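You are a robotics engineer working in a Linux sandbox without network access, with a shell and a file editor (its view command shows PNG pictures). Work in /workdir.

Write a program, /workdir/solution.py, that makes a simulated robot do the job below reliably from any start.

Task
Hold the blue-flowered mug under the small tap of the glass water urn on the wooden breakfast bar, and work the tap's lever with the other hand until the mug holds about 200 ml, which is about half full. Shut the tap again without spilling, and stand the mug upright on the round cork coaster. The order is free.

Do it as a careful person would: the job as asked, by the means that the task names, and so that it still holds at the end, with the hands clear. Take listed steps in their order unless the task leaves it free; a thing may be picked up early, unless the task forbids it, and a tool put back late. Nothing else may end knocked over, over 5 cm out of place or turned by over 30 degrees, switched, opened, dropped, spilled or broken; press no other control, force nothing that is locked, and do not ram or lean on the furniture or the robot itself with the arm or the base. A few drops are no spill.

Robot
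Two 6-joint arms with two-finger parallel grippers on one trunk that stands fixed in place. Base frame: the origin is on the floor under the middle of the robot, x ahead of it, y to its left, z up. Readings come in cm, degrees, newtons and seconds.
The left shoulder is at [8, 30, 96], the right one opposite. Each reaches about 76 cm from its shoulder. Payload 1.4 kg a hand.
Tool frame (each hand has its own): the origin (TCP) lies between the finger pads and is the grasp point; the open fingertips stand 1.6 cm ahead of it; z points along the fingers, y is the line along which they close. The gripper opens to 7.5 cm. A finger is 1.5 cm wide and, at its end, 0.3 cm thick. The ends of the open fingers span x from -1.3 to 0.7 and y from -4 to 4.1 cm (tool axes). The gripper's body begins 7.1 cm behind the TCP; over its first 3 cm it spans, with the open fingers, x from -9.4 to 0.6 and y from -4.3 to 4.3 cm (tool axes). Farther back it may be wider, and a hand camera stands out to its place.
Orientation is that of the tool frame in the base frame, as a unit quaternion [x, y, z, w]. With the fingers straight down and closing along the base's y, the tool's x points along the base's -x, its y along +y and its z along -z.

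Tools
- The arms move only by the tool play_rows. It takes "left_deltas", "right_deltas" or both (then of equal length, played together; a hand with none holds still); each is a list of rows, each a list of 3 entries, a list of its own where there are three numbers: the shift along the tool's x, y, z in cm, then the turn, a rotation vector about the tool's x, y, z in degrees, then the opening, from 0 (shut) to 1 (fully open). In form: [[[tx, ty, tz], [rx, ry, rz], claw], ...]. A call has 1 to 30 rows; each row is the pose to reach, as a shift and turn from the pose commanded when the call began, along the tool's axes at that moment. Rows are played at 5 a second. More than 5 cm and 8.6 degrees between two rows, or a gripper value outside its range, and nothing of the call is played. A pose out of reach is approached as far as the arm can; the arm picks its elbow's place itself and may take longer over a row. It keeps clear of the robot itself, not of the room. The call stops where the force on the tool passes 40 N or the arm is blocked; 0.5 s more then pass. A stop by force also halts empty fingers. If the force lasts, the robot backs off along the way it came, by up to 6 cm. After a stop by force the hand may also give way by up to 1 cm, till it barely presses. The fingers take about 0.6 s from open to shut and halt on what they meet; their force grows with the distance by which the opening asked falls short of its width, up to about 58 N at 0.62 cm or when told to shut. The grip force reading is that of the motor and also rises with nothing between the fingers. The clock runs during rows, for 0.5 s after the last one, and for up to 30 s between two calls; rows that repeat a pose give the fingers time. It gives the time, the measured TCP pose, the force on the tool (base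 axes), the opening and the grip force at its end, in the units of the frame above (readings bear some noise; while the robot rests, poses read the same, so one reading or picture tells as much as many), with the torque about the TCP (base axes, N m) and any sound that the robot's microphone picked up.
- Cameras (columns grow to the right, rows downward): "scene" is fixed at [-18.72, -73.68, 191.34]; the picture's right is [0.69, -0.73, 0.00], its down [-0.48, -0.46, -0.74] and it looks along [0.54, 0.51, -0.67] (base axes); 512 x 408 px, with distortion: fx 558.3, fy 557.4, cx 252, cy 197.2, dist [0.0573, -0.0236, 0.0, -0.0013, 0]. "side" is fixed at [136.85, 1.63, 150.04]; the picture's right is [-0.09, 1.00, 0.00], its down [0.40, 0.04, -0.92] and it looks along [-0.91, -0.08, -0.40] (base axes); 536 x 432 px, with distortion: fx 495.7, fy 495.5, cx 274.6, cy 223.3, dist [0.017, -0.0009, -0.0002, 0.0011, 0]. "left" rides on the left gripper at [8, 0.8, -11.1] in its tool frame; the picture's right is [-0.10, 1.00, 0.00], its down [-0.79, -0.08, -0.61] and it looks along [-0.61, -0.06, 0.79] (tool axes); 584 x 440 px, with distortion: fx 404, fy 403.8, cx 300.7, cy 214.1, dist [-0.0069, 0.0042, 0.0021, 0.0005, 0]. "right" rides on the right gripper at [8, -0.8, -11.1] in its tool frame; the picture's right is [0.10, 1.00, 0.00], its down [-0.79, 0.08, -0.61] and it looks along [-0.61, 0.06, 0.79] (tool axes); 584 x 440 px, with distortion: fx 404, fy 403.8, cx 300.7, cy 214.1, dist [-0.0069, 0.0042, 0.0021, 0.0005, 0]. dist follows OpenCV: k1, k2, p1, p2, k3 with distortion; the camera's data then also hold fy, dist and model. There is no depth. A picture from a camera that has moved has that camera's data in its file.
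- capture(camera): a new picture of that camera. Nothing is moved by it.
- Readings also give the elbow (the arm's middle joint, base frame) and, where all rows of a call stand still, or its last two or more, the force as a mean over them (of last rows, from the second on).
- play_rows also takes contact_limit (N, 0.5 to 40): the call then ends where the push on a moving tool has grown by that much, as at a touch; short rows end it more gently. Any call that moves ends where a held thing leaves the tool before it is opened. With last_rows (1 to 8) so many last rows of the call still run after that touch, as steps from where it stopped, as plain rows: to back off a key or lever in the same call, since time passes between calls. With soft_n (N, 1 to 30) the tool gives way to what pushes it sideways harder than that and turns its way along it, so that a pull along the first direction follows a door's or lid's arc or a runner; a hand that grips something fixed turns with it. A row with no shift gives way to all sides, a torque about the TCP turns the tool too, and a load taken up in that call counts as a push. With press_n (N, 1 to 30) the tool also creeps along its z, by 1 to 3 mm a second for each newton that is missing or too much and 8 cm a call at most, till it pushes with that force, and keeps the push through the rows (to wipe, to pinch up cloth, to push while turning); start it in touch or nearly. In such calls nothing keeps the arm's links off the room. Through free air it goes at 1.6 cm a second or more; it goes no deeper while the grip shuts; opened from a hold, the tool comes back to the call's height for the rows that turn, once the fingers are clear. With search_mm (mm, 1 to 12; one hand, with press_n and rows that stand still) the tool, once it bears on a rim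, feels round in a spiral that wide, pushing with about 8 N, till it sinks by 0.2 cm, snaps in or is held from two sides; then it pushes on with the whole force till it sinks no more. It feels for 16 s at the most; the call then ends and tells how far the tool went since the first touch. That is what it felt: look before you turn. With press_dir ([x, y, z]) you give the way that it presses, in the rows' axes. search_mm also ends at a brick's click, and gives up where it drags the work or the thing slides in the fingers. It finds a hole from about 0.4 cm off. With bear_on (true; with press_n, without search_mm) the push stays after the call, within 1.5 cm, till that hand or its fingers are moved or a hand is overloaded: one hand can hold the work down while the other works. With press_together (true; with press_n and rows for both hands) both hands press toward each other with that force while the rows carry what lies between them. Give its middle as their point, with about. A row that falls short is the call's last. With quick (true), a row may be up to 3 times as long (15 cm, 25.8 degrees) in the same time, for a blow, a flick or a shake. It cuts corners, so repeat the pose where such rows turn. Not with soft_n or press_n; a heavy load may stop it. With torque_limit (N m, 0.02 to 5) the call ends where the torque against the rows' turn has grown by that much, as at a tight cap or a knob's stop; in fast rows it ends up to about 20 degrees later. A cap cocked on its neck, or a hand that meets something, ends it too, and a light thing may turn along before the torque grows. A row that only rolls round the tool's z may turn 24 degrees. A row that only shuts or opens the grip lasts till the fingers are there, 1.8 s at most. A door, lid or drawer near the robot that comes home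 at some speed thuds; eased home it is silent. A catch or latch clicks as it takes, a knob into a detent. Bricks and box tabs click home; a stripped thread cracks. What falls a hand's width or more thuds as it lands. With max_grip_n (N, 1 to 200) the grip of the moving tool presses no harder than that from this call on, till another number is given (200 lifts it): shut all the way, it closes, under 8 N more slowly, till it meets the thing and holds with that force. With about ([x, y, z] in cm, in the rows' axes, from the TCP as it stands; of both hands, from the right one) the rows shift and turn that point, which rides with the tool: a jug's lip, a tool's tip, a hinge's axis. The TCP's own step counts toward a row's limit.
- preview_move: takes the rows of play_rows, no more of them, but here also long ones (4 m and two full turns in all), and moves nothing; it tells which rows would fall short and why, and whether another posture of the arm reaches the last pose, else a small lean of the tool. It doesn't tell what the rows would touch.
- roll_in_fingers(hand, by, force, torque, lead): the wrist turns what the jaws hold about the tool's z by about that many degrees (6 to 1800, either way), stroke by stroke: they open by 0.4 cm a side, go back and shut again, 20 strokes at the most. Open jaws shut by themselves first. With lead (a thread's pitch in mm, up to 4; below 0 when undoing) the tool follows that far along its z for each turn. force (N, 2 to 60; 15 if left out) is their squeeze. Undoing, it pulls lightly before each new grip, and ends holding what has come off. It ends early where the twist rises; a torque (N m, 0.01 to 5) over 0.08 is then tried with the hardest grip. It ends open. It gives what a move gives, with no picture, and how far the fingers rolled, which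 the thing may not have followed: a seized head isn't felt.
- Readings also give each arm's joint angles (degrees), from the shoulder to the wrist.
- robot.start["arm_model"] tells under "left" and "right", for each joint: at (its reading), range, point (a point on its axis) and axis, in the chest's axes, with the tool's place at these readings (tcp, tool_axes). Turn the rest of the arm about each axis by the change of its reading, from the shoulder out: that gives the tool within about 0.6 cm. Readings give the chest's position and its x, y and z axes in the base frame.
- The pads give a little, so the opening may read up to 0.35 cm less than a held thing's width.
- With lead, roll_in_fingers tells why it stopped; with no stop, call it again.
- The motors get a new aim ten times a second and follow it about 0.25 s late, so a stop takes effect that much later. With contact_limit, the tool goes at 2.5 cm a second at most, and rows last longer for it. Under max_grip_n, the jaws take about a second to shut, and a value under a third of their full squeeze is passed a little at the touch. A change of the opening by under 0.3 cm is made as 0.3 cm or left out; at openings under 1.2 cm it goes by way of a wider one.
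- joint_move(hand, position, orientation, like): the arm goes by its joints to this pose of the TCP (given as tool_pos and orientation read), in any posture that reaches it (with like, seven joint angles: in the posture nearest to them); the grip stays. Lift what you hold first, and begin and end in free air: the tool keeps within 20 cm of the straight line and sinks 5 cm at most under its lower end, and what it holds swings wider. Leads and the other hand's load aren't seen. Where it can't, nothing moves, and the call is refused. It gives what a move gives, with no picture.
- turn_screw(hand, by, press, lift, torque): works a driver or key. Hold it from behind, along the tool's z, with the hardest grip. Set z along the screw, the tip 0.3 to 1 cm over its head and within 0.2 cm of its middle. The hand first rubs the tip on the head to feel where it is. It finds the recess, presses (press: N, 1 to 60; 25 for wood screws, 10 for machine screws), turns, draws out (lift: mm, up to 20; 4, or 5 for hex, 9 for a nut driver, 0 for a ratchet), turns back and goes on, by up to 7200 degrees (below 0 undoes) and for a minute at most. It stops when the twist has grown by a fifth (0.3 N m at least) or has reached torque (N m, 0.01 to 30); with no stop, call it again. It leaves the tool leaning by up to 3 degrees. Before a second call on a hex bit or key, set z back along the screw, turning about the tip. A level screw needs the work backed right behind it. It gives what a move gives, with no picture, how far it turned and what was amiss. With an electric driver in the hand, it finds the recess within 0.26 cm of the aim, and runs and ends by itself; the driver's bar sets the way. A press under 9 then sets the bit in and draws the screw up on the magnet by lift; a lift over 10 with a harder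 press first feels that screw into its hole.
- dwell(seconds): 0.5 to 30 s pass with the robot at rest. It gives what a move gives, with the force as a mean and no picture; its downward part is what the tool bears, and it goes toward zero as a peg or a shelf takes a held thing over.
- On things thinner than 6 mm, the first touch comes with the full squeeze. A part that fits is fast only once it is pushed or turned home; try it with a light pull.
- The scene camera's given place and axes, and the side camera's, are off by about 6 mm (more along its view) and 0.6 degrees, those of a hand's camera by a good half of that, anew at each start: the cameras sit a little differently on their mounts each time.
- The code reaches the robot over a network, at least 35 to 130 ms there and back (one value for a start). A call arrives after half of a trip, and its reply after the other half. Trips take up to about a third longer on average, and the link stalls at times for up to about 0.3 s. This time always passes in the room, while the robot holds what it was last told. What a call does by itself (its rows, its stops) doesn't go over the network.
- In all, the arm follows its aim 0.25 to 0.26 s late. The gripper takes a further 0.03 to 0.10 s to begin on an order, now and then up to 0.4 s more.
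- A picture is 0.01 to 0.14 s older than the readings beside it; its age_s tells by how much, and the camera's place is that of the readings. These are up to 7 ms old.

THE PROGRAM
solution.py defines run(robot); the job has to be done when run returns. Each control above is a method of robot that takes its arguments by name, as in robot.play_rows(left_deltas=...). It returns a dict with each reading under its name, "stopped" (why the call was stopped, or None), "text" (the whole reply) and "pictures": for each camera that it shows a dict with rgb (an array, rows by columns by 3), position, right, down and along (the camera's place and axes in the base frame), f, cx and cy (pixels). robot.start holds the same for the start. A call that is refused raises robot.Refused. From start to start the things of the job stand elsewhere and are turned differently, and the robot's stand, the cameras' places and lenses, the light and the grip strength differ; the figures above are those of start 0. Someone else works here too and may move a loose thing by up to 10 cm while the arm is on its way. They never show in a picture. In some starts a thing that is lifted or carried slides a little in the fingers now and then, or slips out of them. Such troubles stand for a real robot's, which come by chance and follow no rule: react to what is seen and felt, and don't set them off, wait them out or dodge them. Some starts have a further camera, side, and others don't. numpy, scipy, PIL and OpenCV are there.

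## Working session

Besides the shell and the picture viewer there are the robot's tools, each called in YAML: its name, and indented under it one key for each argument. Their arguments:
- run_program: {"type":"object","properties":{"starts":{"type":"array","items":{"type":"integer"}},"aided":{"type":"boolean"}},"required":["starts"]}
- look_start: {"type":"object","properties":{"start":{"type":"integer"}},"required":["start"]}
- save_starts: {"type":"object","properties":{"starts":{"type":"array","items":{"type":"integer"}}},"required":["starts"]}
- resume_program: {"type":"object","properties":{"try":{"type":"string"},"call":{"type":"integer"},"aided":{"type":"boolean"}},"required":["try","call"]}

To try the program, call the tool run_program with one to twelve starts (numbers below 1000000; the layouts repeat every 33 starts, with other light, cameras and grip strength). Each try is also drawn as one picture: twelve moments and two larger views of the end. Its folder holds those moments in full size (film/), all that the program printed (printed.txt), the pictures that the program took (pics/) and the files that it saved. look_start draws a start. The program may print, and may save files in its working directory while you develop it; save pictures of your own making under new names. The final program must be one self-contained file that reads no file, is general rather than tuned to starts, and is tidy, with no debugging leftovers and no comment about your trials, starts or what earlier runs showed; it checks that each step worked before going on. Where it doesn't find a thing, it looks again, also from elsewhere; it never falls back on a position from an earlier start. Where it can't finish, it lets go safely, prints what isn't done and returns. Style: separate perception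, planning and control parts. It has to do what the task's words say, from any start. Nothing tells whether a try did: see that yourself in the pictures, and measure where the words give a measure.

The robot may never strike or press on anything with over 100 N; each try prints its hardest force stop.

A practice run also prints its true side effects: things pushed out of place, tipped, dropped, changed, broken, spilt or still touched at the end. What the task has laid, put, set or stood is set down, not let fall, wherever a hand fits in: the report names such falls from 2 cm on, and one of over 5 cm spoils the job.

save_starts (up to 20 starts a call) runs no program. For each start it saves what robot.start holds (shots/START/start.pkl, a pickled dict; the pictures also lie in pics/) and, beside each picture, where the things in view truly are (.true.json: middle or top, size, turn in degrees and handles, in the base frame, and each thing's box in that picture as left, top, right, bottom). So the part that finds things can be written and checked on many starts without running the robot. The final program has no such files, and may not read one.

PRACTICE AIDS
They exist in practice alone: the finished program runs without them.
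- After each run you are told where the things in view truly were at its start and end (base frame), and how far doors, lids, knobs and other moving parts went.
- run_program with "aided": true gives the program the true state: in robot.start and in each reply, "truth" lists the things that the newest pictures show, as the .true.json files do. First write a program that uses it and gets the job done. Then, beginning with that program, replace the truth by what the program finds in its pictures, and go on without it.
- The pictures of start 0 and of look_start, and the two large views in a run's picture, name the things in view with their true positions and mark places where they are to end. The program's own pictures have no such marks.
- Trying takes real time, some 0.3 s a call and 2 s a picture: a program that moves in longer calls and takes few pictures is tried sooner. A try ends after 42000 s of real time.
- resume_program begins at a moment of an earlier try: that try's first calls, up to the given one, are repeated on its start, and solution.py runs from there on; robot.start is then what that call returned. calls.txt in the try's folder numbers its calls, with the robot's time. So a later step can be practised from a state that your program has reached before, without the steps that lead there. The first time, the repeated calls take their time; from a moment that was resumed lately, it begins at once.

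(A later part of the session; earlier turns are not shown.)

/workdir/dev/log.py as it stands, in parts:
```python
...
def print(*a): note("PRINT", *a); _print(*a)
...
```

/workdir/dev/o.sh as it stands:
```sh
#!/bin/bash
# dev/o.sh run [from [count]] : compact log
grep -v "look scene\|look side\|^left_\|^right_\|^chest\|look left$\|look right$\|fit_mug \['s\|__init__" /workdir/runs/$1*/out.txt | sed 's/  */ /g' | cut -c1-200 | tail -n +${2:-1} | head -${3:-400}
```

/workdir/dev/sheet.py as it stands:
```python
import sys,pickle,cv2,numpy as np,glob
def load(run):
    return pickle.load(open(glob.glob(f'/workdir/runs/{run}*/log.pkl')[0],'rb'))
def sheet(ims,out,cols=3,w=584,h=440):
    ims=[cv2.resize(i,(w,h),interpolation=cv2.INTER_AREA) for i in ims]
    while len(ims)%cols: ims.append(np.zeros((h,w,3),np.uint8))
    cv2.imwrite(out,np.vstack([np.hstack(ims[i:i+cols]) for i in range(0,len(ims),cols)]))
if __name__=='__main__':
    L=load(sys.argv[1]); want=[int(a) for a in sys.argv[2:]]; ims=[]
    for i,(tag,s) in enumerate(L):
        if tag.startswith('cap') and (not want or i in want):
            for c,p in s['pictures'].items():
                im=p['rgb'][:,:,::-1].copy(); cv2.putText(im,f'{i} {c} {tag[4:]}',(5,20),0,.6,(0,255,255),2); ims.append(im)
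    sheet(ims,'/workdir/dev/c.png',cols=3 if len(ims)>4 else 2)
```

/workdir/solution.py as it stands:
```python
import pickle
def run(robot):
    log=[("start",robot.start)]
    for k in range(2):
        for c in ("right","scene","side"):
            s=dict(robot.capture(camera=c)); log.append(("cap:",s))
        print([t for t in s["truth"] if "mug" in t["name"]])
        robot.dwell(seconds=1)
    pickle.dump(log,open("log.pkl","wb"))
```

View /workdir/dev/c.png

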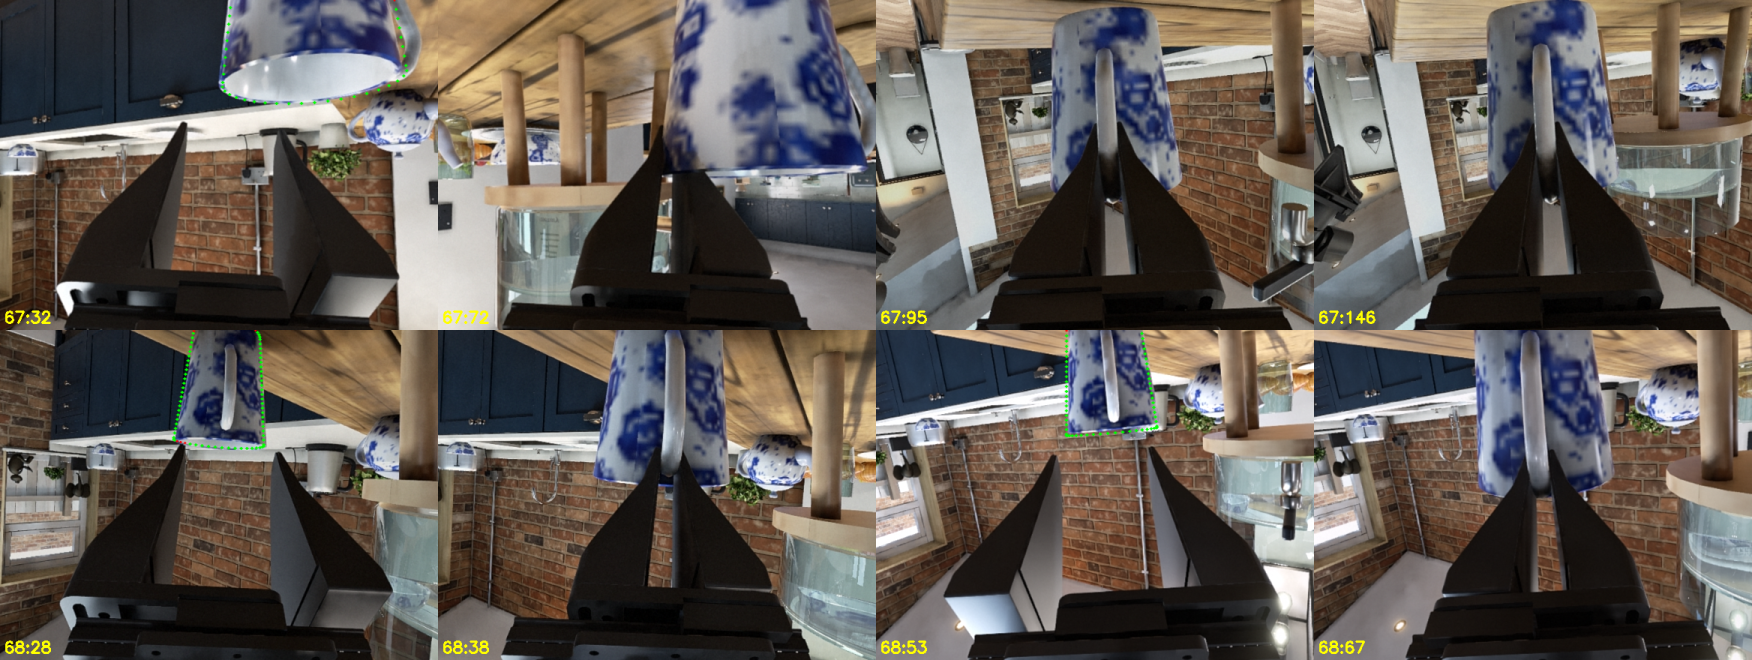

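```bash
cd /workdir && dev/o.sh 014_start68 | grep "TRUE\|check_hold\|PRINT\|pick_up\|carry_along\|fingers\|reach" | sed -n '28,62p' | cut -c1-150; python3 - <<'E'
import sys; sys.path.insert(0,'/workdir/dev')
from sheet import load
L=load('014_start68')
for side,r in (('right',range(34,42)),('left',range(62,71)),('left',range(90,100))):
  for i in r:
    s=L[i][1]
    if L[i][0]=='play_rows': print(i,s['clock'],s[side+'_tool_pos'],s[side+'_finger_gap'],s[side+'_grasp_force'],s[side+'_contact_force'],len(s['_kw'][side+'_deltas']), [k for k in s if k not in L[1][1]])
E
```

```text
#80 [146.5] pick_up Grip(side='left', pitch=65, flank=0, heading=180.0)
 #82 [153.8] look left TRUE mug [ 51.81 -23.43 95. ] yaw 149.0 tilt 0 lever 0.0
 #85 [156.6] reach left err [ 0.14 0.1 -0.15] 0.2 trim [0. 0. 0. 0. 0. 0.]
 #86 [156.6] look left TRUE mug [ 51.81 -23.43 95. ] yaw 149.0 tilt 0 lever 0.0
 #89 [161.1] reach left err [-0.08 -0.17 0.03] 0.2 trim [-0.28 -0.41 0.05 -0.54 0.13 0. ]
 #90 [162.6] fingers left 0.0 gap 0.72 F [3.8, -3.5, -0.4] off [-0.1 -0.24 0.09]
 #91 [164.6] reach left err [-0.2 -0.12 0.24] 0.3 trim [-0.28 -0.41 0.05 -0.54 0.13 0. ]
 #92 [164.6] look left TRUE mug [ 51.7 -23.66 97.1 ] yaw 148.0 tilt 1 lever 0.0
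 #92 [164.6] check_hold [ 51.23 -23.61 97. ] yaw 148 tilt 4.5 floor 95.02 in hand [0.01 0.04 0.12] [ 0.06 4.31 -0. ]
#92 [164.6] carry_along
 #94 [170.4] look left TRUE mug [52.71 -9.39 96.9 ] yaw 96.0 tilt 9 lever 0.0
PRINT Trying again, as the mug has slipped.
 #97 [175.7] fingers left 4.4 gap 4.42 F [2.7, -0.7, 0.7] off [ 0.13 -0.04 0.86]
 #101 [187.7] look left TRUE mug [52.97 -8.69 95. ] yaw 95.0 tilt 0 lever 0.0
 #104 [196.4] look right TRUE mug [52.97 -8.69 95. ] yaw 95.0 tilt 0 lever 0.0
#107 [200.8] pick_up Grip(side='left', pitch=65, flank=0, heading=180.0)
 #109 [206.1] look left TRUE mug [52.97 -8.69 95. ] yaw 95.0 tilt 0 lever 0.0
PRINT Trying again, as the mug is not where it was.
 #112 [214.7] look left TRUE mug [52.97 -8.69 95. ] yaw 95.0 tilt 0 lever 0.0
 #115 [223.4] look right TRUE mug [52.97 -8.69 95. ] yaw 95.0 tilt 0 lever 0.0
#118 [227.8] pick_up Grip(side='left', pitch=65, flank=0, heading=180.0)
 #120 [233.0] look left TRUE mug [52.97 -8.69 95. ] yaw 95.0 tilt 0 lever 0.0
PRINT Trying again, as the mug is not where it was.
 #123 [241.6] look left TRUE mug [52.97 -8.69 95. ] yaw 95.0 tilt 0 lever 0.0
 #126 [250.3] look right TRUE mug [52.97 -8.69 95. ] yaw 95.0 tilt 0 lever 0.0
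#129 [254.8] pick_up Grip(side='left', pitch=65, flank=0, heading=180.0)
 #131 [259.9] look left TRUE mug [52.97 -8.69 95. ] yaw 95.0 tilt 0 lever 0.0
PRINT Trying again, as the mug is not where it was.
 #134 [268.6] look left TRUE mug [52.97 -8.69 95. ] yaw 95.0 tilt 0 lever 0.0
 #137 [277.4] look right TRUE mug [52.97 -8.69 95. ] yaw 95.0 tilt 0 lever 0.0
#140 [281.8] pick_up Grip(side='left', pitch=65, flank=0, heading=180.0)
 #142 [287.0] look left TRUE mug [52.97 -8.69 95. ] yaw 95.0 tilt 0 lever 0.0
PRINT Trying again, as the mug is not where it was.
 #145 [295.6] look left TRUE mug [52.97 -8.69 95. ] yaw 95.0 tilt 0 lever 0.0
 #148 [304.4] look right TRUE mug [52.97 -8.69 95. ] yaw 95.0 tilt 0 lever 0.0
34 56.2 [55.8, -25.89, 102.06] 0.7 59.0 [2.5, 0.9, 0.1] 2 ['left_mean force', 'right_mean force']
35 58.2 [55.96, -25.83, 103.65] 0.7 59.5 [-5.2, -2.6, -5.1] 7 []
37 62.6 [47.96, -20.72, 105.23] 0.8 59.2 [5.0, 0.8, 0.2] 18 []
39 64.9 [47.98, -20.78, 104.93] 0.8 59.2 [3.7, 4.6, 4.8] 7 []
40 66.7 [47.89, -20.68, 104.73] 0.8 59.1 [1.6, 1.4, 5.2] 6 []
41 68.1 [47.39, -20.37, 103.79] 4.4 0.0 [-0.6, -1.2, 1.2] 2 ['left_mean force', 'right_mean force']
62 108.5 [46.74, -19.88, 102.51] 0.75 58.8 [0.5, 0.4, 0.1] 2 ['left_mean force', 'right_mean force']
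63 110.5 [47.17, -20.28, 104.82] 0.88 0.3 [-4.9, 7.6, -5.9] 7 []
64 111.5 [46.91, -20.15, 104.93] 0.78 58.7 [5.2, -8.1, -1.3] 2 []
65 112.6 [46.88, -20.12, 104.91] 0.78 59.5 [-1.6, 3.8, -2.9] 2 []
66 113.6 [47.03, -20.23, 104.76] 0.78 59.0 [-3.1, 4.5, -1.5] 2 []
68 115.8 [47.2, -20.34, 104.54] 0.78 59.2 [3.5, -6.6, 1.6] 7 []
69 117.6 [47.12, -20.34, 104.35] 0.78 58.9 [1.4, -2.2, 1.8] 6 []
70 118.9 [46.81, -19.84, 103.46] 4.38 0.1 [-1.6, 1.4, -0.8] 2 ['left_mean force', 'right_mean force']
90 162.6 [46.03, -20.06, 102.61] 0.72 59.0 [3.8, -3.5, -0.4] 2 ['left_mean force', 'right_mean force']
91 164.6 [46.07, -20.08, 104.66] 0.72 58.8 [-4.9, 8.4, -5.8] 7 []
93 170.4 [52.57, -3.44, 104.5] 0.72 59.1 [-7.9, 2.1, -4.6] 25 []
95 172.6 [52.64, -3.49, 103.35] 0.72 58.9 [6.7, -2.9, 0.5] 7 []
96 174.4 [52.58, -3.48, 103.19] 0.72 59.1 [3.5, -2.3, 0.4] 6 []
97 175.7 [52.64, -3.39, 103.16] 4.42 0.1 [2.7, -0.7, 0.7] 2 ['left_mean force', 'right_mean force']
98 179.1 [51.68, 5.44, 108.22] 4.42 0.0 [4.2, -1.1, 0.4] 14 []
99 183.3 [31.28, 41.55, 110.09] 4.42 0.1 [2.4, 3.0, 5.7] 17 []
```

```bash
cd /workdir; ls; ls src dev; wc -l src/*.py; cat dev/mk.sh; cat dev/log.py
```

```text
__pycache__
dev
pics
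runs
shots
solution.py
src
start0
dev:
ba.py
ba_004_start0.pkl
ba_004_start24.pkl
ba_004_start31.pkl
c.png
cache
cal_004_start0.pkl
cal_004_start24.pkl
cal_004_start31.pkl
ctl.py
e1.py
e10.py
e2.py
e3.py
e4.py
e5.py
e5a.py
e6.py
e7.py
e7a.py
e8.py
e8a.py
e9.py
geo.py
kin.py
layouts.pkl
lib.py
log.py
m_scene_0.png
m_scene_12.png
m_scene_24.png
m_side_0.png
m_side_12.png
m_side_24.png
mk.sh
mkres.py
mock.py
mont.py
o.sh
rec.py
res.py
scenes.pkl
sh.py
sheet.py
summ.py
summ2.py
t1.py
t10.py
t11.py
t12.py
t13.py
t14.py
t15.py
t16.py
t17.py
t18.py
t19.py
t2.py
t20.py
t21.py
t22.py
t23.py
t24.py
t25.py
t26.py
t27.py
t28.py
t29.py
t3.py
t30.py
t31.py
t32.py
t33.py
t4.py
t40.py
t41.py
t42.py
t43.py
t5.py
t6.py
t7.py
t8.py
t9.py
zoomw.py

src:
10_geometry.py
20_views.py
25_rig.py
30_bar.py
35_mug.py
40_urn.py
50_planning.py
60_control.py
65_mug_control.py
67_tap_control.py
70_job.py
  213 src/10_geometry.py
  192 src/20_views.py
  123 src/25_rig.py
  105 src/30_bar.py
  122 src/35_mug.py
   92 src/40_urn.py
  273 src/50_planning.py
  234 src/60_control.py
  160 src/65_mug_control.py
  122 src/67_tap_control.py
   32 src/70_job.py
 1668 total
#!/bin/bash
cd /workdir; cat src/*.py dev/log.py "$@" > solution.py; python3 -m py_compile solution.py


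import pickle, time, traceback
np.set_printoptions(precision=2, suppress=True, linewidth=200, legacy="1.25")
_OUT = open("out.txt", "w"); _R = []
def note(*a):
    _OUT.write(" ".join(str(x) for x in a) + "\n"); _OUT.flush()
class Rec:
    def __init__(self, robot):
        self._r = robot; self.start = robot.start; self.Refused = robot.Refused; self.log = [("start", robot.start)]; self.clock = 0; self.marks = []
        self.truth = {t["name"]: t for t in robot.start.get("truth") or []}; self.fresh = set()
    def __getattr__(self, name):
        def call(**kw):
            s = dict(getattr(self._r, name)(**kw)); s["_kw"] = kw
            self.log.append(("cap:" if name == "capture" else name, s)); self.clock = s.get("clock", self.clock)
            self.fresh = {t["name"] for t in s.get("truth") or []}
            self.truth.update({t["name"]: t for t in s.get("truth") or []})
            if s.get("stopped"): note("STOP", len(self.log) - 1, s["stopped"])
            snd = [f"{k}: {v}" for k, v in s.items() if "sound" in k or "hear" in k or "out of reach" in k]
            if snd: note("SOUND", len(self.log) - 1, snd)
            return s
        return call
def _truths():
    r = _R[0]; out = ""
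    if "floral mug" in r.fresh:
        t = r.truth["floral mug"]; out += f" TRUE mug {np.array(t['centre']) - 2.0 * level(t['yaw']) - (0, 0, 5)} yaw {t['yaw']} tilt {t.get('tilt')}"
    if "water filter urn tap" in r.fresh: out += f" lever {r.truth['water filter urn tap']['now']}"
    return out
def _wrap(cls, name, after=None):
    f = getattr(cls, name)
    def g(self, *a, **k):
        r = _R[0]
        if not after: note(f"#{len(r.log) - 1} [{r.clock:.1f}] {name}", *[x for x in a if isinstance(x, (str, float, Grip))])
        out = f(self, *a, **k)
        if after: note(f"  #{len(r.log) - 1} [{r.clock:.1f}] {name}", after(self, out, *a, **k))
        return out
    setattr(cls, name, g)
def _pm(m): return f"{m[:3, 3]} yaw {bearing(m[:3, 0]):.0f} tilt {np.degrees(np.arccos(min(1, m[2, 2]))):.1f}"
for _n in ("pick_up", "carry_along", "set_down", "stand_on_coaster", "recover"): _wrap(Carrier, _n)
for _n in ("inspect", "take_lever", "pour", "shut"): _wrap(Filler, _n)
def _look(b, v, name):
    r = _R[0]; r.marks.append((len(r.log) - 1, name, v.pose.copy(), None if b.scene is None else (b.scene.mug.copy(), b.scene.coaster.copy(), b.scene.urn.copy()), {s: h.balls for s, h in b.hands.items()}))
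    return name + (_truths() if b.scene else "")
_wrap(Body, "look", _look)
_wrap(Carrier, "sight", lambda c, o, *a, **k: _pm(c.scene.mug))
_wrap(Carrier, "check_hold", lambda c, o: _pm(c.scene.mug) + f" floor {c.floor:.2f} in hand {(c.grip.tool() @ c.in_hand)[:3, 3]} {rotvec((c.grip.tool() @ c.in_hand)[:3, :3])}")
_wrap(Carrier, "coaster_from", lambda c, o, v: f"{o} mug {c.scene.mug[:3, 3]} TRUE {_R[0].truth.get('cork coaster', {}).get('centre')}")
_wrap(Hand, "reach", lambda h, o, goal, **k: f"{h.side} err {h.pose[:3, 3] - goal[:3, 3]} {apart(h.pose, goal)[1]:.1f} trim {h.trim}")
_wrap(Hand, "fingers", lambda h, o, x: f"{h.side} {x} gap {o} F {h.body.reading[h.side + '_contact_force']} off {h.pose[:3, 3] - h.goal[:3, 3]}")
_wrap(Filler, "swing", lambda f, o, a, b, n: f"{a:.1f} -> {b:.1f} got {f.heading():.1f} T {f.body.reading[f.hand.side + '_ft_torque']} F {f.body.reading[f.hand.side + '_contact_force']}")
_wrap(Filler, "inspect", lambda f, o: f"{o} expected {f.carrier.water:.0f} dose {f.dose:.0f} urn {_pm(f.urn)}")
_wrap(Rig, "calibrate", lambda r, o, *a: f"{o} {[r.arms[s].offsets for s in SIDES]}")
_B = []
_wrap(Body, "__init__", lambda b, o, r: _B.append(b))
_print = print
def print(*a): note("PRINT", *a); _print(*a)
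_run = run
def run(robot):
    r = Rec(robot); _R[:] = [r]
    try:
        _run(r)
    except Exception:
        note(traceback.format_exc()); raise
    finally:
        b = _B[0]
        note("END", r.clock, len(r.log), sum(t == "cap:" for t, _ in r.log))
        pickle.dump(r.log, open("log.pkl", "wb"))
        pickle.dump(dict(off={s: b.rig.arms[s].offsets for s in SIDES}, mounts=b.rig.mounts, marks=r.marks, bar=b.scene and b.scene.bar.pose), open("rig.pkl", "wb"))
```

```bash
cd /workdir; cat src/10_geometry.py src/20_views.py src/25_rig.py
```

```text
"""Fill the mug at the urn's tap and stand it on the coaster.

Parts: geometry, perception, planning, control, and the job itself.
Lengths are in cm, angles in degrees, volumes in ml, all in the base frame.
"""
import itertools
from dataclasses import dataclass, replace

import cv2
import numpy as np
from scipy import ndimage, sparse
from scipy.optimize import least_squares
from scipy.sparse.csgraph import dijkstra
from scipy.spatial.distance import cdist
from scipy.spatial.transform import Rotation

SIDES = ("left", "right")
UP = np.array([0.0, 0.0, 1.0])


class Trouble(Exception):
    """A step of the job did not work."""


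# =====================================================================
# Geometry
# =====================================================================

def unit(v):
    return v / np.linalg.norm(v, axis=-1, keepdims=True)


def wrap(angle):
    return (angle + 180.0) % 360.0 - 180.0


def bearing(v):
    return float(np.degrees(np.arctan2(v[1], v[0])))


def level(angle):
    """Level unit vector(s) with the given bearing."""
    a = np.radians(angle)
    return np.stack([np.cos(a), np.sin(a), np.zeros_like(a)], -1)


def turn(axis, angle):
    """Rotation matrix (or matrices) about the axis numbered 0, 1 or 2."""
    a = np.radians(angle)
    i, j = (axis + 1) % 3, (axis + 2) % 3
    r = np.zeros(np.shape(a) + (3, 3))
    r[..., axis, axis] = 1.0
    r[..., i, i] = r[..., j, j] = np.cos(a)
    r[..., j, i] = np.sin(a)
    r[..., i, j] = -np.sin(a)
    return r


def frame(origin=(0.0, 0.0, 0.0), axes=np.eye(3)):
    """A pose (or poses) as a 4 x 4 matrix."""
    t = np.zeros(np.broadcast_shapes(np.shape(origin)[:-1], np.shape(axes)[:-2]) + (4, 4))
    t[..., :3, :3], t[..., :3, 3], t[..., 3, 3] = axes, origin, 1.0
    return t


def nudge(six):
    """The pose given by a rotation vector and a shift."""
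    return frame(six[3:], Rotation.from_rotvec(six[:3], degrees=True).as_matrix())


def inverse(t):
    return frame(-t[:3, :3].T @ t[:3, 3], t[:3, :3].T)


def carry(t, points):
    return np.asarray(points, float) @ t[:3, :3].T + t[:3, 3]


def shifted(t, by):
    return frame(t[..., :3, 3] + by, t[..., :3, :3])


def drawn_back(t, cm):
    return t @ frame((0, 0, -cm))


def grid(xs, ys):
    """A level sheet of points."""
    return np.stack(np.meshgrid(xs, ys, [0.0], indexing="ij"), -1)[:, :, 0]


def rotvec(r):
    return Rotation.from_matrix(r).as_rotvec(degrees=True)


def apart(a, b):
    """Distance and angle between two poses."""
    cosine = (np.trace(a[:3, :3].T @ b[:3, :3]) - 1) / 2
    return np.linalg.norm(a[:3, 3] - b[:3, 3]), np.degrees(np.arccos(np.clip(cosine, -1, 1)))


def between(a, b, cm, degrees):
    """Evenly spaced poses after a, up to b."""
    far, angle = apart(a, b)
    n = int(np.ceil(max(far / cm, angle / degrees, 1e-6)))
    swing = rotvec(a[:3, :3].T @ b[:3, :3])
    return [frame(a[:3, 3] + (b - a)[:3, 3] * s, a[:3, :3] @ Rotation.from_rotvec(swing * s, degrees=True).as_matrix())
            for s in np.arange(1, n + 1) / n]


def smoothed(corners, cm, degrees, width):
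    """Poses along a way through the corners, which are rounded over some rows; it begins and ends gently."""
    poses = [corners[0]] * width + [pose for a, b in zip(corners, corners[1:]) for pose in between(a, b, cm, degrees)]
    poses = ndimage.uniform_filter1d(np.array(poses + [corners[-1]] * (width // 2)), width, 0, mode="nearest")[width // 2 + 1:]
    return list(frame(poses[:, :3, 3], Rotation.from_matrix(poses[:, :3, :3]).as_matrix()))


def hand_axes(heading, pitch, roll=0.0):
    """Tool axes; pitch 0 is fingers down and 90 is level along the heading."""
    return turn(2, heading) @ turn(1, 180.0 - pitch) @ turn(2, roll)


class Arm:
    """Kinematics of one arm: yaw, shoulder, elbow, wrist pitch, wrist swing and roll."""

    STIFFNESS = np.array([140.0, 140.0, 140.0, 17.5, 17.5, 17.5])  # N cm per degree

    def __init__(self, start, side):
        model = start["arm_model"][side]
        chest = np.array(start["chest position"])
        point, axis = np.array(model["point"]) + chest, np.array(model["axis"])
        along = np.linalg.lstsq(np.c_[axis[6], -axis[5]], point[5] - point[6], rcond=None)[0][0]
        wrist = point[6] + along * axis[6]
        self.base = np.r_[point[0, :2], point[1, 2]]
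        self.jut = np.linalg.norm(point[1] - self.base)
        self.links = np.linalg.norm(np.diff([point[1], point[3], point[4], wrist], axis=0), axis=1)
        self.tool = np.array(model["tool_axes"]) @ (model["tcp"] + chest - wrist)
        first = self.joints(frame(model["tcp"] + chest, np.array(model["tool_axes"]).T))
        ranges, at = np.array(model["range"])[[0, 1, 3, 4, 5, 6]], np.array(model["at"])[[0, 1, 3, 4, 5, 6]]
        self.limits = ranges + (first - at)[:, None]
        for k in (0, 4, 5):
            self.limits[k] = np.array([-1, 1]) * np.abs(ranges[k] - (90 if k == 4 else 0)).min()
        self.offsets = np.zeros(6)  # true minus read joint angles
        self.bend = np.zeros(6)  # what a load adds to them

    def joints(self, pose):
        """Joint angles for a pose; out of reach, the elbow's angle turns negative."""
        r = pose[..., :3, :3]
        wrist = pose[..., :3, 3] - r @ self.tool - self.base
        yaw = np.degrees(np.arctan2(wrist[..., 1], wrist[..., 0]))
        r = turn(2, -yaw) @ r
        pitch = np.arctan2(r[..., 0, 2], r[..., 2, 2]) % (2 * np.pi)
        swing = np.arcsin(np.clip(r[..., 1, 2], -1, 1))
        roll = np.arctan2(r[..., 1, 0], r[..., 1, 1])
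        a, b, c = self.links
        out = np.hypot(wrist[..., 0], wrist[..., 1]) - self.jut - c * np.sin(pitch)
        high = wrist[..., 2] - c * np.cos(pitch)
        cosine = (out ** 2 + high ** 2 - a * a - b * b) / (2 * a * b)
        elbow = np.where(cosine > 1, -np.sqrt(2 * np.abs(cosine - 1)), np.arccos(np.clip(cosine, -1, 1)))
        shoulder = np.arctan2(out, high) - np.arctan2(b * np.sin(elbow), a + b * np.cos(elbow))
        return np.stack([yaw, *np.degrees([shoulder, elbow, pitch - shoulder - elbow, swing, roll])], -1)

    def skeleton(self, q):
        """Shoulder, elbow, end of the forearm and middle of the wrist."""
        out = level(q[..., 0])
        points = [self.base + self.jut * out]
        for length, slope in zip(self.links, np.moveaxis(np.radians(np.cumsum(q[..., 1:4], -1)), -1, 0)):
            points.append(points[-1] + length * (np.sin(slope)[..., None] * out + np.cos(slope)[..., None] * UP))
        return np.stack(points, -2)

    def pose(self, q):
        r = turn(2, q[..., 0]) @ turn(1, q[..., 1:4].sum(-1)) @ turn(0, -q[..., 4]) @ turn(2, q[..., 5])
        return frame(self.skeleton(q)[..., -1, :] + r @ self.tool, r)

    def balls(self, q, gap):
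        """Centres and radii of balls that cover the fingers (the first six), the hand and the forearm."""
        hand = [(x, s * (gap / 2 + y), z, r) for x, y, z, r in ((0, 0, 0.7, 0.9), (-1, 0.2, -1.5, 1.6), (-2.2, 0.8, -4.6, 2.7))
                for s in (-1, 1)]
        hand += [(x, s * max(2.2, gap / 2), -8.0, 2.9) for x in (-2.2, -6.6) for s in (-1, 1)]
        hand = np.array(hand + [(8.6, 0, -11.9, 2.0), (4, 0, -12, 1.5), (-4.4, 0, -12, 3.6), (-4.4, 0, -16.6, 4.0)])
        pose, bones = self.pose(q), self.skeleton(q)
        elbow, end, wrist = (bones[..., k:k + 1, :] for k in (1, 2, 3))
        motor = wrist + 7.0 * np.cross(unit(wrist - end), level(q[..., :1] + 90))
        forearm = elbow + (end - elbow) * np.linspace(0, 1, 6)[:, None]
        centres = hand[:, :3] @ np.swapaxes(pose[..., :3, :3], -1, -2) + pose[..., None, :3, 3]
        return np.concatenate([centres, motor, forearm], -2), np.r_[hand[:, 3], 4.2, 6.0, np.full(5, 4.3)]

    def true(self, read):
        """The tool's true pose for one that is read."""
        q = self.joints(read)
        return self.pose(q + self.offsets + self.bend) @ inverse(self.pose(q)) @ read

    def as_read(self, q):
        """The pose to command for true joint angles, kept within the arm's reach."""
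        low = np.maximum(self.limits[:, 0] + 0.5, (-180, -180, 4, -180, -180, -180))
        return self.pose(np.clip(q - self.offsets - self.bend, low, self.limits[:, 1] - 0.5))

    def friction(self, q):
        """Degrees by which each joint trails its command."""
        stretch = np.hypot(*(self.skeleton(q)[-1] - self.base)[:2])
        return np.array([0.35, 0.017 * stretch, 0.55, 0.4, 0.4, 0.3])

    def sag(self, pose, weight, centre):
        """Joint angles to add to a command so that the arm bears a weight that acts at a point of the tool frame."""
        heights = (self.pose(self.joints(pose) + 0.01 * np.eye(7, 6, -1)) @ np.r_[centre, 1.0])[:, 2]
        return weight * (heights[1:] - heights[0]) / np.radians(0.01) / self.STIFFNESS

    def slack(self, q):
        """Degrees left to the nearest joint limit, to a stretched elbow or to a wrist right over the shoulder."""
        q = q - self.offsets
        room = np.minimum(q - self.limits[:, 0], self.limits[:, 1] - q).min(-1)
        out = np.linalg.norm((self.skeleton(q)[..., -1, :] - self.base)[..., :2], axis=-1)
        return np.minimum(np.minimum(room, (q[..., 2] - 8.0) / 2), 2 * (out - 7.0))


# =====================================================================
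# Perception: pictures and outlines
# =====================================================================

def read_pose(reading, side):
    return frame(reading[f"{side}_tool_pos"], Rotation.from_quat(reading[f"{side}_orientation"]).as_matrix())


def sample(image, pixels):
    """Interpolated values of an image at an array of pixels."""
    return ndimage.map_coordinates(image, [pixels[..., 1], pixels[..., 0]], order=1, mode="nearest")


def gripper_hulls(gap):
    """Corners of convex parts that cover the fingers and the gripper's body, in the tool frame."""
    finger = np.array([(0.7, 0, 1.6), (-0.7, 0, 1.6), (0.7, 0.2, 1.6), (-2.6, 0, -1.0), (0.8, 0, -7.0),
                       (-6.3, 0, -7.0), (0.8, 2.6, -7.0), (0.8, 2.4, -5.6)]) + (0, gap / 2, 0)
    body = np.array(list(itertools.product((-9.4, 0.6), (-4.6, 4.6), (-6.9, -9.0))))
    return [finger, finger * (1, -1, 1), body]


class View:
    """A picture with the pose of the camera that took it."""

    def __init__(self, name, picture):
        self.name = name
        self.tool = self.gap = None
        self.rgb = np.ascontiguousarray(picture["rgb"])
        axes = Rotation.from_matrix(np.c_[picture["right"], picture["down"], picture["along"]]).as_matrix()
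        self.given = self.pose = frame(picture["position"], axes)
        self.lens = np.array([[picture["f"], 0, picture["cx"]], [0, picture.get("fy", picture["f"]), picture["cy"]], [0, 0, 1]])
        self.dist = np.array(picture.get("dist", np.zeros(5)), float)
        self.range = np.zeros(self.rgb.shape[:2], np.float32)
        self.range[2:-2, 2:-2] = np.inf
        logs = np.log(cv2.GaussianBlur(self.rgb.astype(np.float32), (0, 0), 0.7) + 20)
        self.light = logs.mean(2)
        self.cool = logs[..., 2] - logs[..., 0]
        self.green = 2 * logs[..., 1] - logs[..., 0] - logs[..., 2]
        self.china = np.clip((self.cool + 0.42) / 0.35, 0, 1)
        self.blue = np.clip((self.cool - 0.2) / 0.2, 0, 1)

    @property
    def eye(self):
        return self.pose[:3, 3]

    def project(self, points):
        """Pixels of points; those behind the camera fall far outside the picture."""
        v = (np.asarray(points, float) - self.eye) @ self.pose[:3, :3]
        depth = np.maximum(v[..., 2], 1e-3)
        x, y = np.clip(v[..., 0] / depth, -1.5, 1.5), np.clip(v[..., 1] / depth, -1.5, 1.5)
        k1, k2, p1, p2, k3 = self.dist
        r2 = np.minimum(x * x + y * y, 1.5)
        gain = 1 + r2 * (k1 + r2 * (k2 + r2 * k3))
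        u = x * gain + 2 * p1 * x * y + p2 * (r2 + 2 * x * x)
        w = y * gain + p1 * (r2 + 2 * y * y) + 2 * p2 * x * y
        return np.stack([self.lens[0, 0] * u + self.lens[0, 2], self.lens[1, 1] * w + self.lens[1, 2]], -1)

    def sights(self, pixels):
        """Unit rays through pixels, in the camera's axes."""
        flat = cv2.undistortPoints(np.asarray(pixels, float).reshape(-1, 1, 2), self.lens, self.dist)[:, 0]
        return unit(np.c_[flat, np.ones(len(flat))])

    def locate(self, points):
        """Pixels of points, and which of them lie in the picture and are not hidden."""
        pixels = self.project(points)
        u, w = (np.clip(np.rint(pixels[..., k]), 0, self.range.shape[1 - k] - 1).astype(int) for k in (0, 1))
        return pixels, self.range[w, u] > np.linalg.norm(points - self.eye, axis=-1)

    def values(self, channel, points):
        """A channel's values at points, with 0 where they are not shown, and which are shown."""
        pixels, shown = self.locate(points)
        return sample(getattr(self, channel), pixels) * shown, shown

    def shadow(self, corners, margin=1):
        """The pixels that a convex body covers."""
        mask = np.zeros(self.range.shape, np.uint8)
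        hull = cv2.convexHull(np.rint(self.project(corners)).astype(np.int32))
        cv2.fillConvexPoly(mask, hull, 1)
        return cv2.polylines(mask, [hull], True, 1, margin) > 0

    def cover(self, corners, beyond, margin=3):
        """Notes that a convex body hides what lies beyond some distance."""
        if ((corners - self.eye) @ self.pose[:3, 2]).min() > 0.5:
            self.range[self.shadow(corners, margin) & (self.range > beyond)] = beyond

    def cover_balls(self, centres, radii):
        for centre, radius in zip(centres, radii):
            axes = np.linalg.svd((centre - self.eye)[None])[2][[1, 2, 0]]
            self.cover(centre + radius * level(np.arange(0, 360, 30)) @ axes, np.linalg.norm(centre - self.eye))


@dataclass
class Edges:
    """Points on an outline, its direction there, the way out of the thing, and which points can be seen."""
    points: np.ndarray
    along: np.ndarray
    out: np.ndarray
    seen: np.ndarray

    @staticmethod
    def join(parts):
        return Edges(*(np.concatenate([getattr(p, name) for p in parts]) for name in ("points", "along", "out", "seen")))

    @staticmethod
    def line(a, b, out, count, seen=True):
        a, b = np.asarray(a, float), np.asarray(b, float)
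        points = a + (b - a) * ((np.arange(count) + 0.5) / count)[:, None]
        return Edges(points, np.tile(unit(b - a), (count, 1)), np.tile(out, (count, 1)), np.full(count, seen))

    @staticmethod
    def ring(radius, height, bearings):
        out = level(bearings)
        return Edges(radius * out + height * UP, level(bearings + 90), out, np.ones(len(out), bool))

    @staticmethod
    def rod(a, b, radius, eye, count):
        """Both flanks of a round rod, as seen from the eye."""
        a, b = np.asarray(a, float), np.asarray(b, float)
        across = unit(np.cross(b - a, eye - a))
        return Edges.join([Edges.line(a + radius * out, b + radius * out, out, count) for out in (across, -across)])

    def moved(self, pose):
        return Edges(carry(pose, self.points), self.along @ pose[:3, :3].T, self.out @ pose[:3, :3].T, self.seen)


def edge_profiles(view, edges, contrast, steps):
    """The outline's pixels, its outward normals, and the edge strength at steps of half a pixel along those."""
    pixels = view.project(edges.points)
    along = view.project(edges.points + 0.02 * edges.along) - pixels
    normals = unit(np.c_[along[:, 1], -along[:, 0]] + 1e-9)
    normals *= np.where(((view.project(edges.points + 0.02 * edges.out) - pixels) * normals).sum(1) < 0, -1, 1)[:, None]
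    spots = pixels[:, None] + np.arange(steps[0] - 1, steps[-1] + 1.25, 0.5)[:, None] * normals[:, None]
    sideways = normals[:, None, ::-1] * (1, -1)

    def drop(channel):
        image = getattr(view, channel)
        profile = (sample(image, spots - sideways) + sample(image, spots + sideways)) / 2
        return profile[:, :-4] - profile[:, 4:]

    return pixels, normals, np.clip(contrast(drop), 0, 4)


def fit_outline(views, outline, contrast, spread, searched=(), reaches=(0.7, 0.5, 0.3, 0.2, 0.15), masked=True):
    """Adjusts parameters from zero till outline(parameters, view) lies on edges in the pictures.

    contrast(drop) rates an edge from drop(channel), a channel's fall on the way out; 1 is a clear edge.
    The searched parameters are first tried over twice their spread. The reaches are search widths in cm.
    Returns the parameters, the share of the visible outline that lies on an edge, and how many of its points are visible.
    """
    spread = np.asarray(spread, float)

    def measure(x, reach):
        for view in views:
            edges = outline(x, view)
            seen = edges.seen & (view.locate(edges.points)[1] | (not masked))
            if seen.sum() >= 4:
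                per_cm = view.lens[0, 0] / np.linalg.norm(edges.points[seen].mean(0) - view.eye)
                wide = int(np.clip(np.ceil(reach * per_cm), 3, 120))
                steps = np.arange(-wide, wide + 0.25, 0.5)
                pixels, normals, strength = edge_profiles(view, edges, contrast, steps)
                moves = [view.project(outline(x + 1e-3 * d, view).points) - pixels for d in np.diag(spread)]
                yield 1e3 * np.stack([(m * normals).sum(1) for m in moves], 1)[seen], steps, strength[seen], per_cm

    x = np.zeros(len(spread))
    if searched:
        trials = np.array(list(itertools.product(*(np.arange(-2, 2.1, 0.2) if k in searched else [0] for k in range(len(x))))))
        votes = -1.5 * (trials ** 2).sum(1)
        for slopes, steps, strength, per_cm in measure(x, 4.0):
            strength = ndimage.maximum_filter1d(np.minimum(strength, 1), 2 * int(0.25 * per_cm) + 3, 1)
            index = np.clip(np.rint(2 * (slopes @ trials.T - steps[0])), 0, len(steps) - 1).astype(int)
            votes += np.take_along_axis(strength, index, 1).sum(0)
        x = trials[votes.argmax()] * spread
    share, count = 0.0, 0
    for reach in reaches:
        rows = []
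        for slopes, steps, strength, per_cm in measure(x, reach):
            best = (np.sqrt(strength) * np.exp(-0.5 * (steps / steps[-1]) ** 2)).argmax(1)
            near = strength ** 2 * (np.abs(steps - steps[best, None]) <= 1.5) + 1e-9
            rows.append((slopes, (near * steps).sum(1) / near.sum(1), np.minimum(strength[np.arange(len(best)), best], 1),
                         np.full(len(best), max(0.25 * steps[-1], 0.06 * per_cm, 1.0))))
        if not rows:
            return x, 0.0, 0
        slopes, gaps, weights, scales = map(np.concatenate, zip(*rows))
        step = np.zeros(len(x))
        for widen in (3, 2, 1, 1, 1):
            w = weights / (1 + ((gaps - slopes @ step) / (scales * widen)) ** 2) ** 2 / (2 * scales) ** 2
            step = np.linalg.solve((slopes.T * w) @ slopes + np.eye(len(x)), slopes.T @ (w * gaps) - x / spread)
        x = x + step * spread
        share, count = float(np.mean(weights * (np.abs(gaps - slopes @ step) < 1.5 * scales))), len(gaps)
    return x, share, count


# =====================================================================
# Perception: self-calibration
# =====================================================================

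FINGER_BACK = np.array([(0.65, 0.0, 1.52), (0.65, 0.18, 1.52), (0.8, 0.36, 0.0), (0.8, 0.72, -1.7), (0.8, 1.56, -3.6)])
FINGER_EDGE = np.array([(-0.6, 0.0, 1.52), (-1.3, 0.0, 0.8), (-2.57, 0.0, -1.0), (-4.1, 0.0, -3.5)])


def finger_outline(gap):
    """The fingers' outline as the hand's own camera sees it, in the tool frame."""
    parts = [Edges.line(a, b, (0, 1, 0.5), 8) for a, b in zip(FINGER_BACK[1:], FINGER_BACK[2:])]
    parts += [Edges.line(a, b, (0, -1, 0), 8, seen=gap > 6) for a, b in zip(FINGER_EDGE, FINGER_EDGE[1:])]
    parts.append(Edges.line(FINGER_BACK[0], FINGER_BACK[1], (0, 0, 1), 3))
    finger = Edges.join(parts).moved(frame((0, gap / 2, 0)))
    return Edges.join([finger, finger.moved(np.diag([1.0, -1.0, 1.0, 1.0]))])


def matched_sights(views):
    """Rays to the same spots in pairs of views, as (first view, second view, rays, rays)."""
    sift = cv2.SIFT_create(1800, contrastThreshold=0.015, enable_precise_upscale=True)
    found = []
    for view in views:
        mask = cv2.erode(np.isinf(view.range).astype(np.uint8), np.ones((15, 15), np.uint8))
        spots, codes = sift.detectAndCompute(cv2.cvtColor(view.rgb, cv2.COLOR_RGB2GRAY), mask)
        found.append((view.sights([s.pt for s in spots]), np.sqrt(codes / codes.sum(1, keepdims=True)))
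                     if len(spots) > 20 else None)
    pairs = []
    for a, b in itertools.combinations([k for k, f in enumerate(found) if f], 2):
        if np.linalg.norm(views[a].eye - views[b].eye) < 2:
            continue
        alike = found[a][1] @ found[b][1].T
        best = alike.argmax(1)
        gaps = np.sqrt(np.maximum(2 - 2 * np.partition(alike, -2, axis=1)[:, -2:], 0))
        keep = (gaps[:, 1] < 0.78 * gaps[:, 0]) & (alike.argmax(0)[best] == np.arange(len(best)))
        first, second = found[a][0][keep], found[b][0][best[keep]]
        if len(first) < 12:
            continue
        _, agree = cv2.findEssentialMat(first[:, :2] / first[:, 2:], second[:, :2] / second[:, 2:], np.eye(3),
                                        cv2.RANSAC, 0.999, 0.003)
        if agree is not None and agree.sum() >= 11:
            pick = np.flatnonzero(agree)
            pick = pick[np.linspace(0, len(pick) - 1, min(len(pick), 80)).astype(int)]
            pairs.append((a, b, first[pick], second[pick]))
    return pairs


class Rig:
    """The arms' joint offsets and the cameras' mounting errors, found from the robot's own pictures."""

    JOINT_SPREAD = (0.8, 0.5, 0.6, 3.0, 3.0, 4.0)
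    HAND_SPREAD = (0.25, 0.25, 0.25, 0.2, 0.2, 0.4)
    FIXED_SPREAD = (0.4, 0.4, 0.4, 0.4, 0.4, 0.7)

    def __init__(self, start):
        self.arms = {side: Arm(start, side) for side in SIDES}
        self.mounts = {name: np.zeros(6) for name in start["pictures"]}
        self.seats = {side: inverse(read_pose(start, side)) @ View(side, start["pictures"][side]).given for side in SIDES}

    def camera(self, side):
        """The pose of a hand's camera in its tool frame."""
        return self.seats[side] @ nudge(self.mounts[side])

    def view(self, name, picture, gap=None):
        view = View(name, picture)
        if name in SIDES:
            view.tool, view.gap = view.given @ inverse(self.seats[name]), gap
        self.place(view)
        if name in SIDES:
            for part in gripper_hulls(gap):
                view.cover(carry(self.arms[name].true(view.tool), part), 0.0, 12)
        return view

    def place(self, view):
        if view.tool is None:
            view.pose = view.given @ nudge(self.mounts[view.name])
        else:
            view.pose = self.arms[view.name].true(view.tool) @ self.camera(view.name)
        return view

    def see_fingers(self, side, views):
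        """How far a hand's camera is shifted on its mount, from where it sees the fingers."""
        def outline(shift, view):
            edges = finger_outline(7.5 if view.gap > 6 else 0.0)
            return edges.moved(view.pose @ inverse(self.seats[side] @ frame(shift)))

        shift, share, _ = fit_outline([v for v in views if v.name == side], outline, lambda drop: -drop("light") / 0.25,
                                      self.HAND_SPREAD[3:], reaches=(0.8, 0.6, 0.4, 0.2, 0.1), masked=False)
        return shift if share > 0.25 else None

    def calibrate(self, views, pairs):
        """Fits the errors; returns how many matched spots of each hand's camera agree with the fit."""
        names = list(self.mounts)
        spread = np.concatenate([self.JOINT_SPREAD] * 2 + [self.HAND_SPREAD if n in SIDES else self.FIXED_SPREAD for n in names])
        a, b = (np.concatenate([[p[k]] * len(p[2]) for p in pairs]) for k in (0, 1))
        first, second = (np.vstack([p[k] for p in pairs]) for k in (2, 3))
        shifts = {side: self.see_fingers(side, views) for side in SIDES}
        tips = {side: carry(inverse(self.seats[side] @ frame(shift)), (0, 0, 0))
                for side, shift in shifts.items() if shift is not None}

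        def misses(x):
            x = x.reshape(-1, 6)
            for side, offsets in zip(SIDES, x):
                self.arms[side].offsets = offsets
            self.mounts = dict(zip(names, x[2:]))
            poses = np.array([self.place(view).pose for view in views])
            ra, rb = np.einsum("nij,nj->ni", poses[a, :3, :3], first), np.einsum("nij,nj->ni", poses[b, :3, :3], second)
            line = unit(poses[b, :3, 3] - poses[a, :3, 3])
            ca, cb = np.cross(line, ra), np.cross(line, rb)
            return 400 * (ca * rb).sum(1) / np.sqrt((ca * ca + cb * cb).sum(1) + 1e-6)

        def cost(x, scale):
            e = misses(x) / scale
            seen = [(inverse(self.camera(side))[:3, 3] - tip) / 0.03 for side, tip in tips.items()]
            return np.concatenate([0.3 * np.sign(e) * np.sqrt(np.log1p(e * e)), x / spread, *seen])

        x = np.zeros(len(spread))
        for scale in (16, 5, 1.5):
            x = least_squares(cost, x, args=(scale,), x_scale=spread, max_nfev=12).x
        good = np.abs(misses(x)) < 2
        of = np.array([view.name for view in views])
        return {side: int((good & (of[a] == side) & (of[b] == side)).sum()) for side in SIDES}
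```

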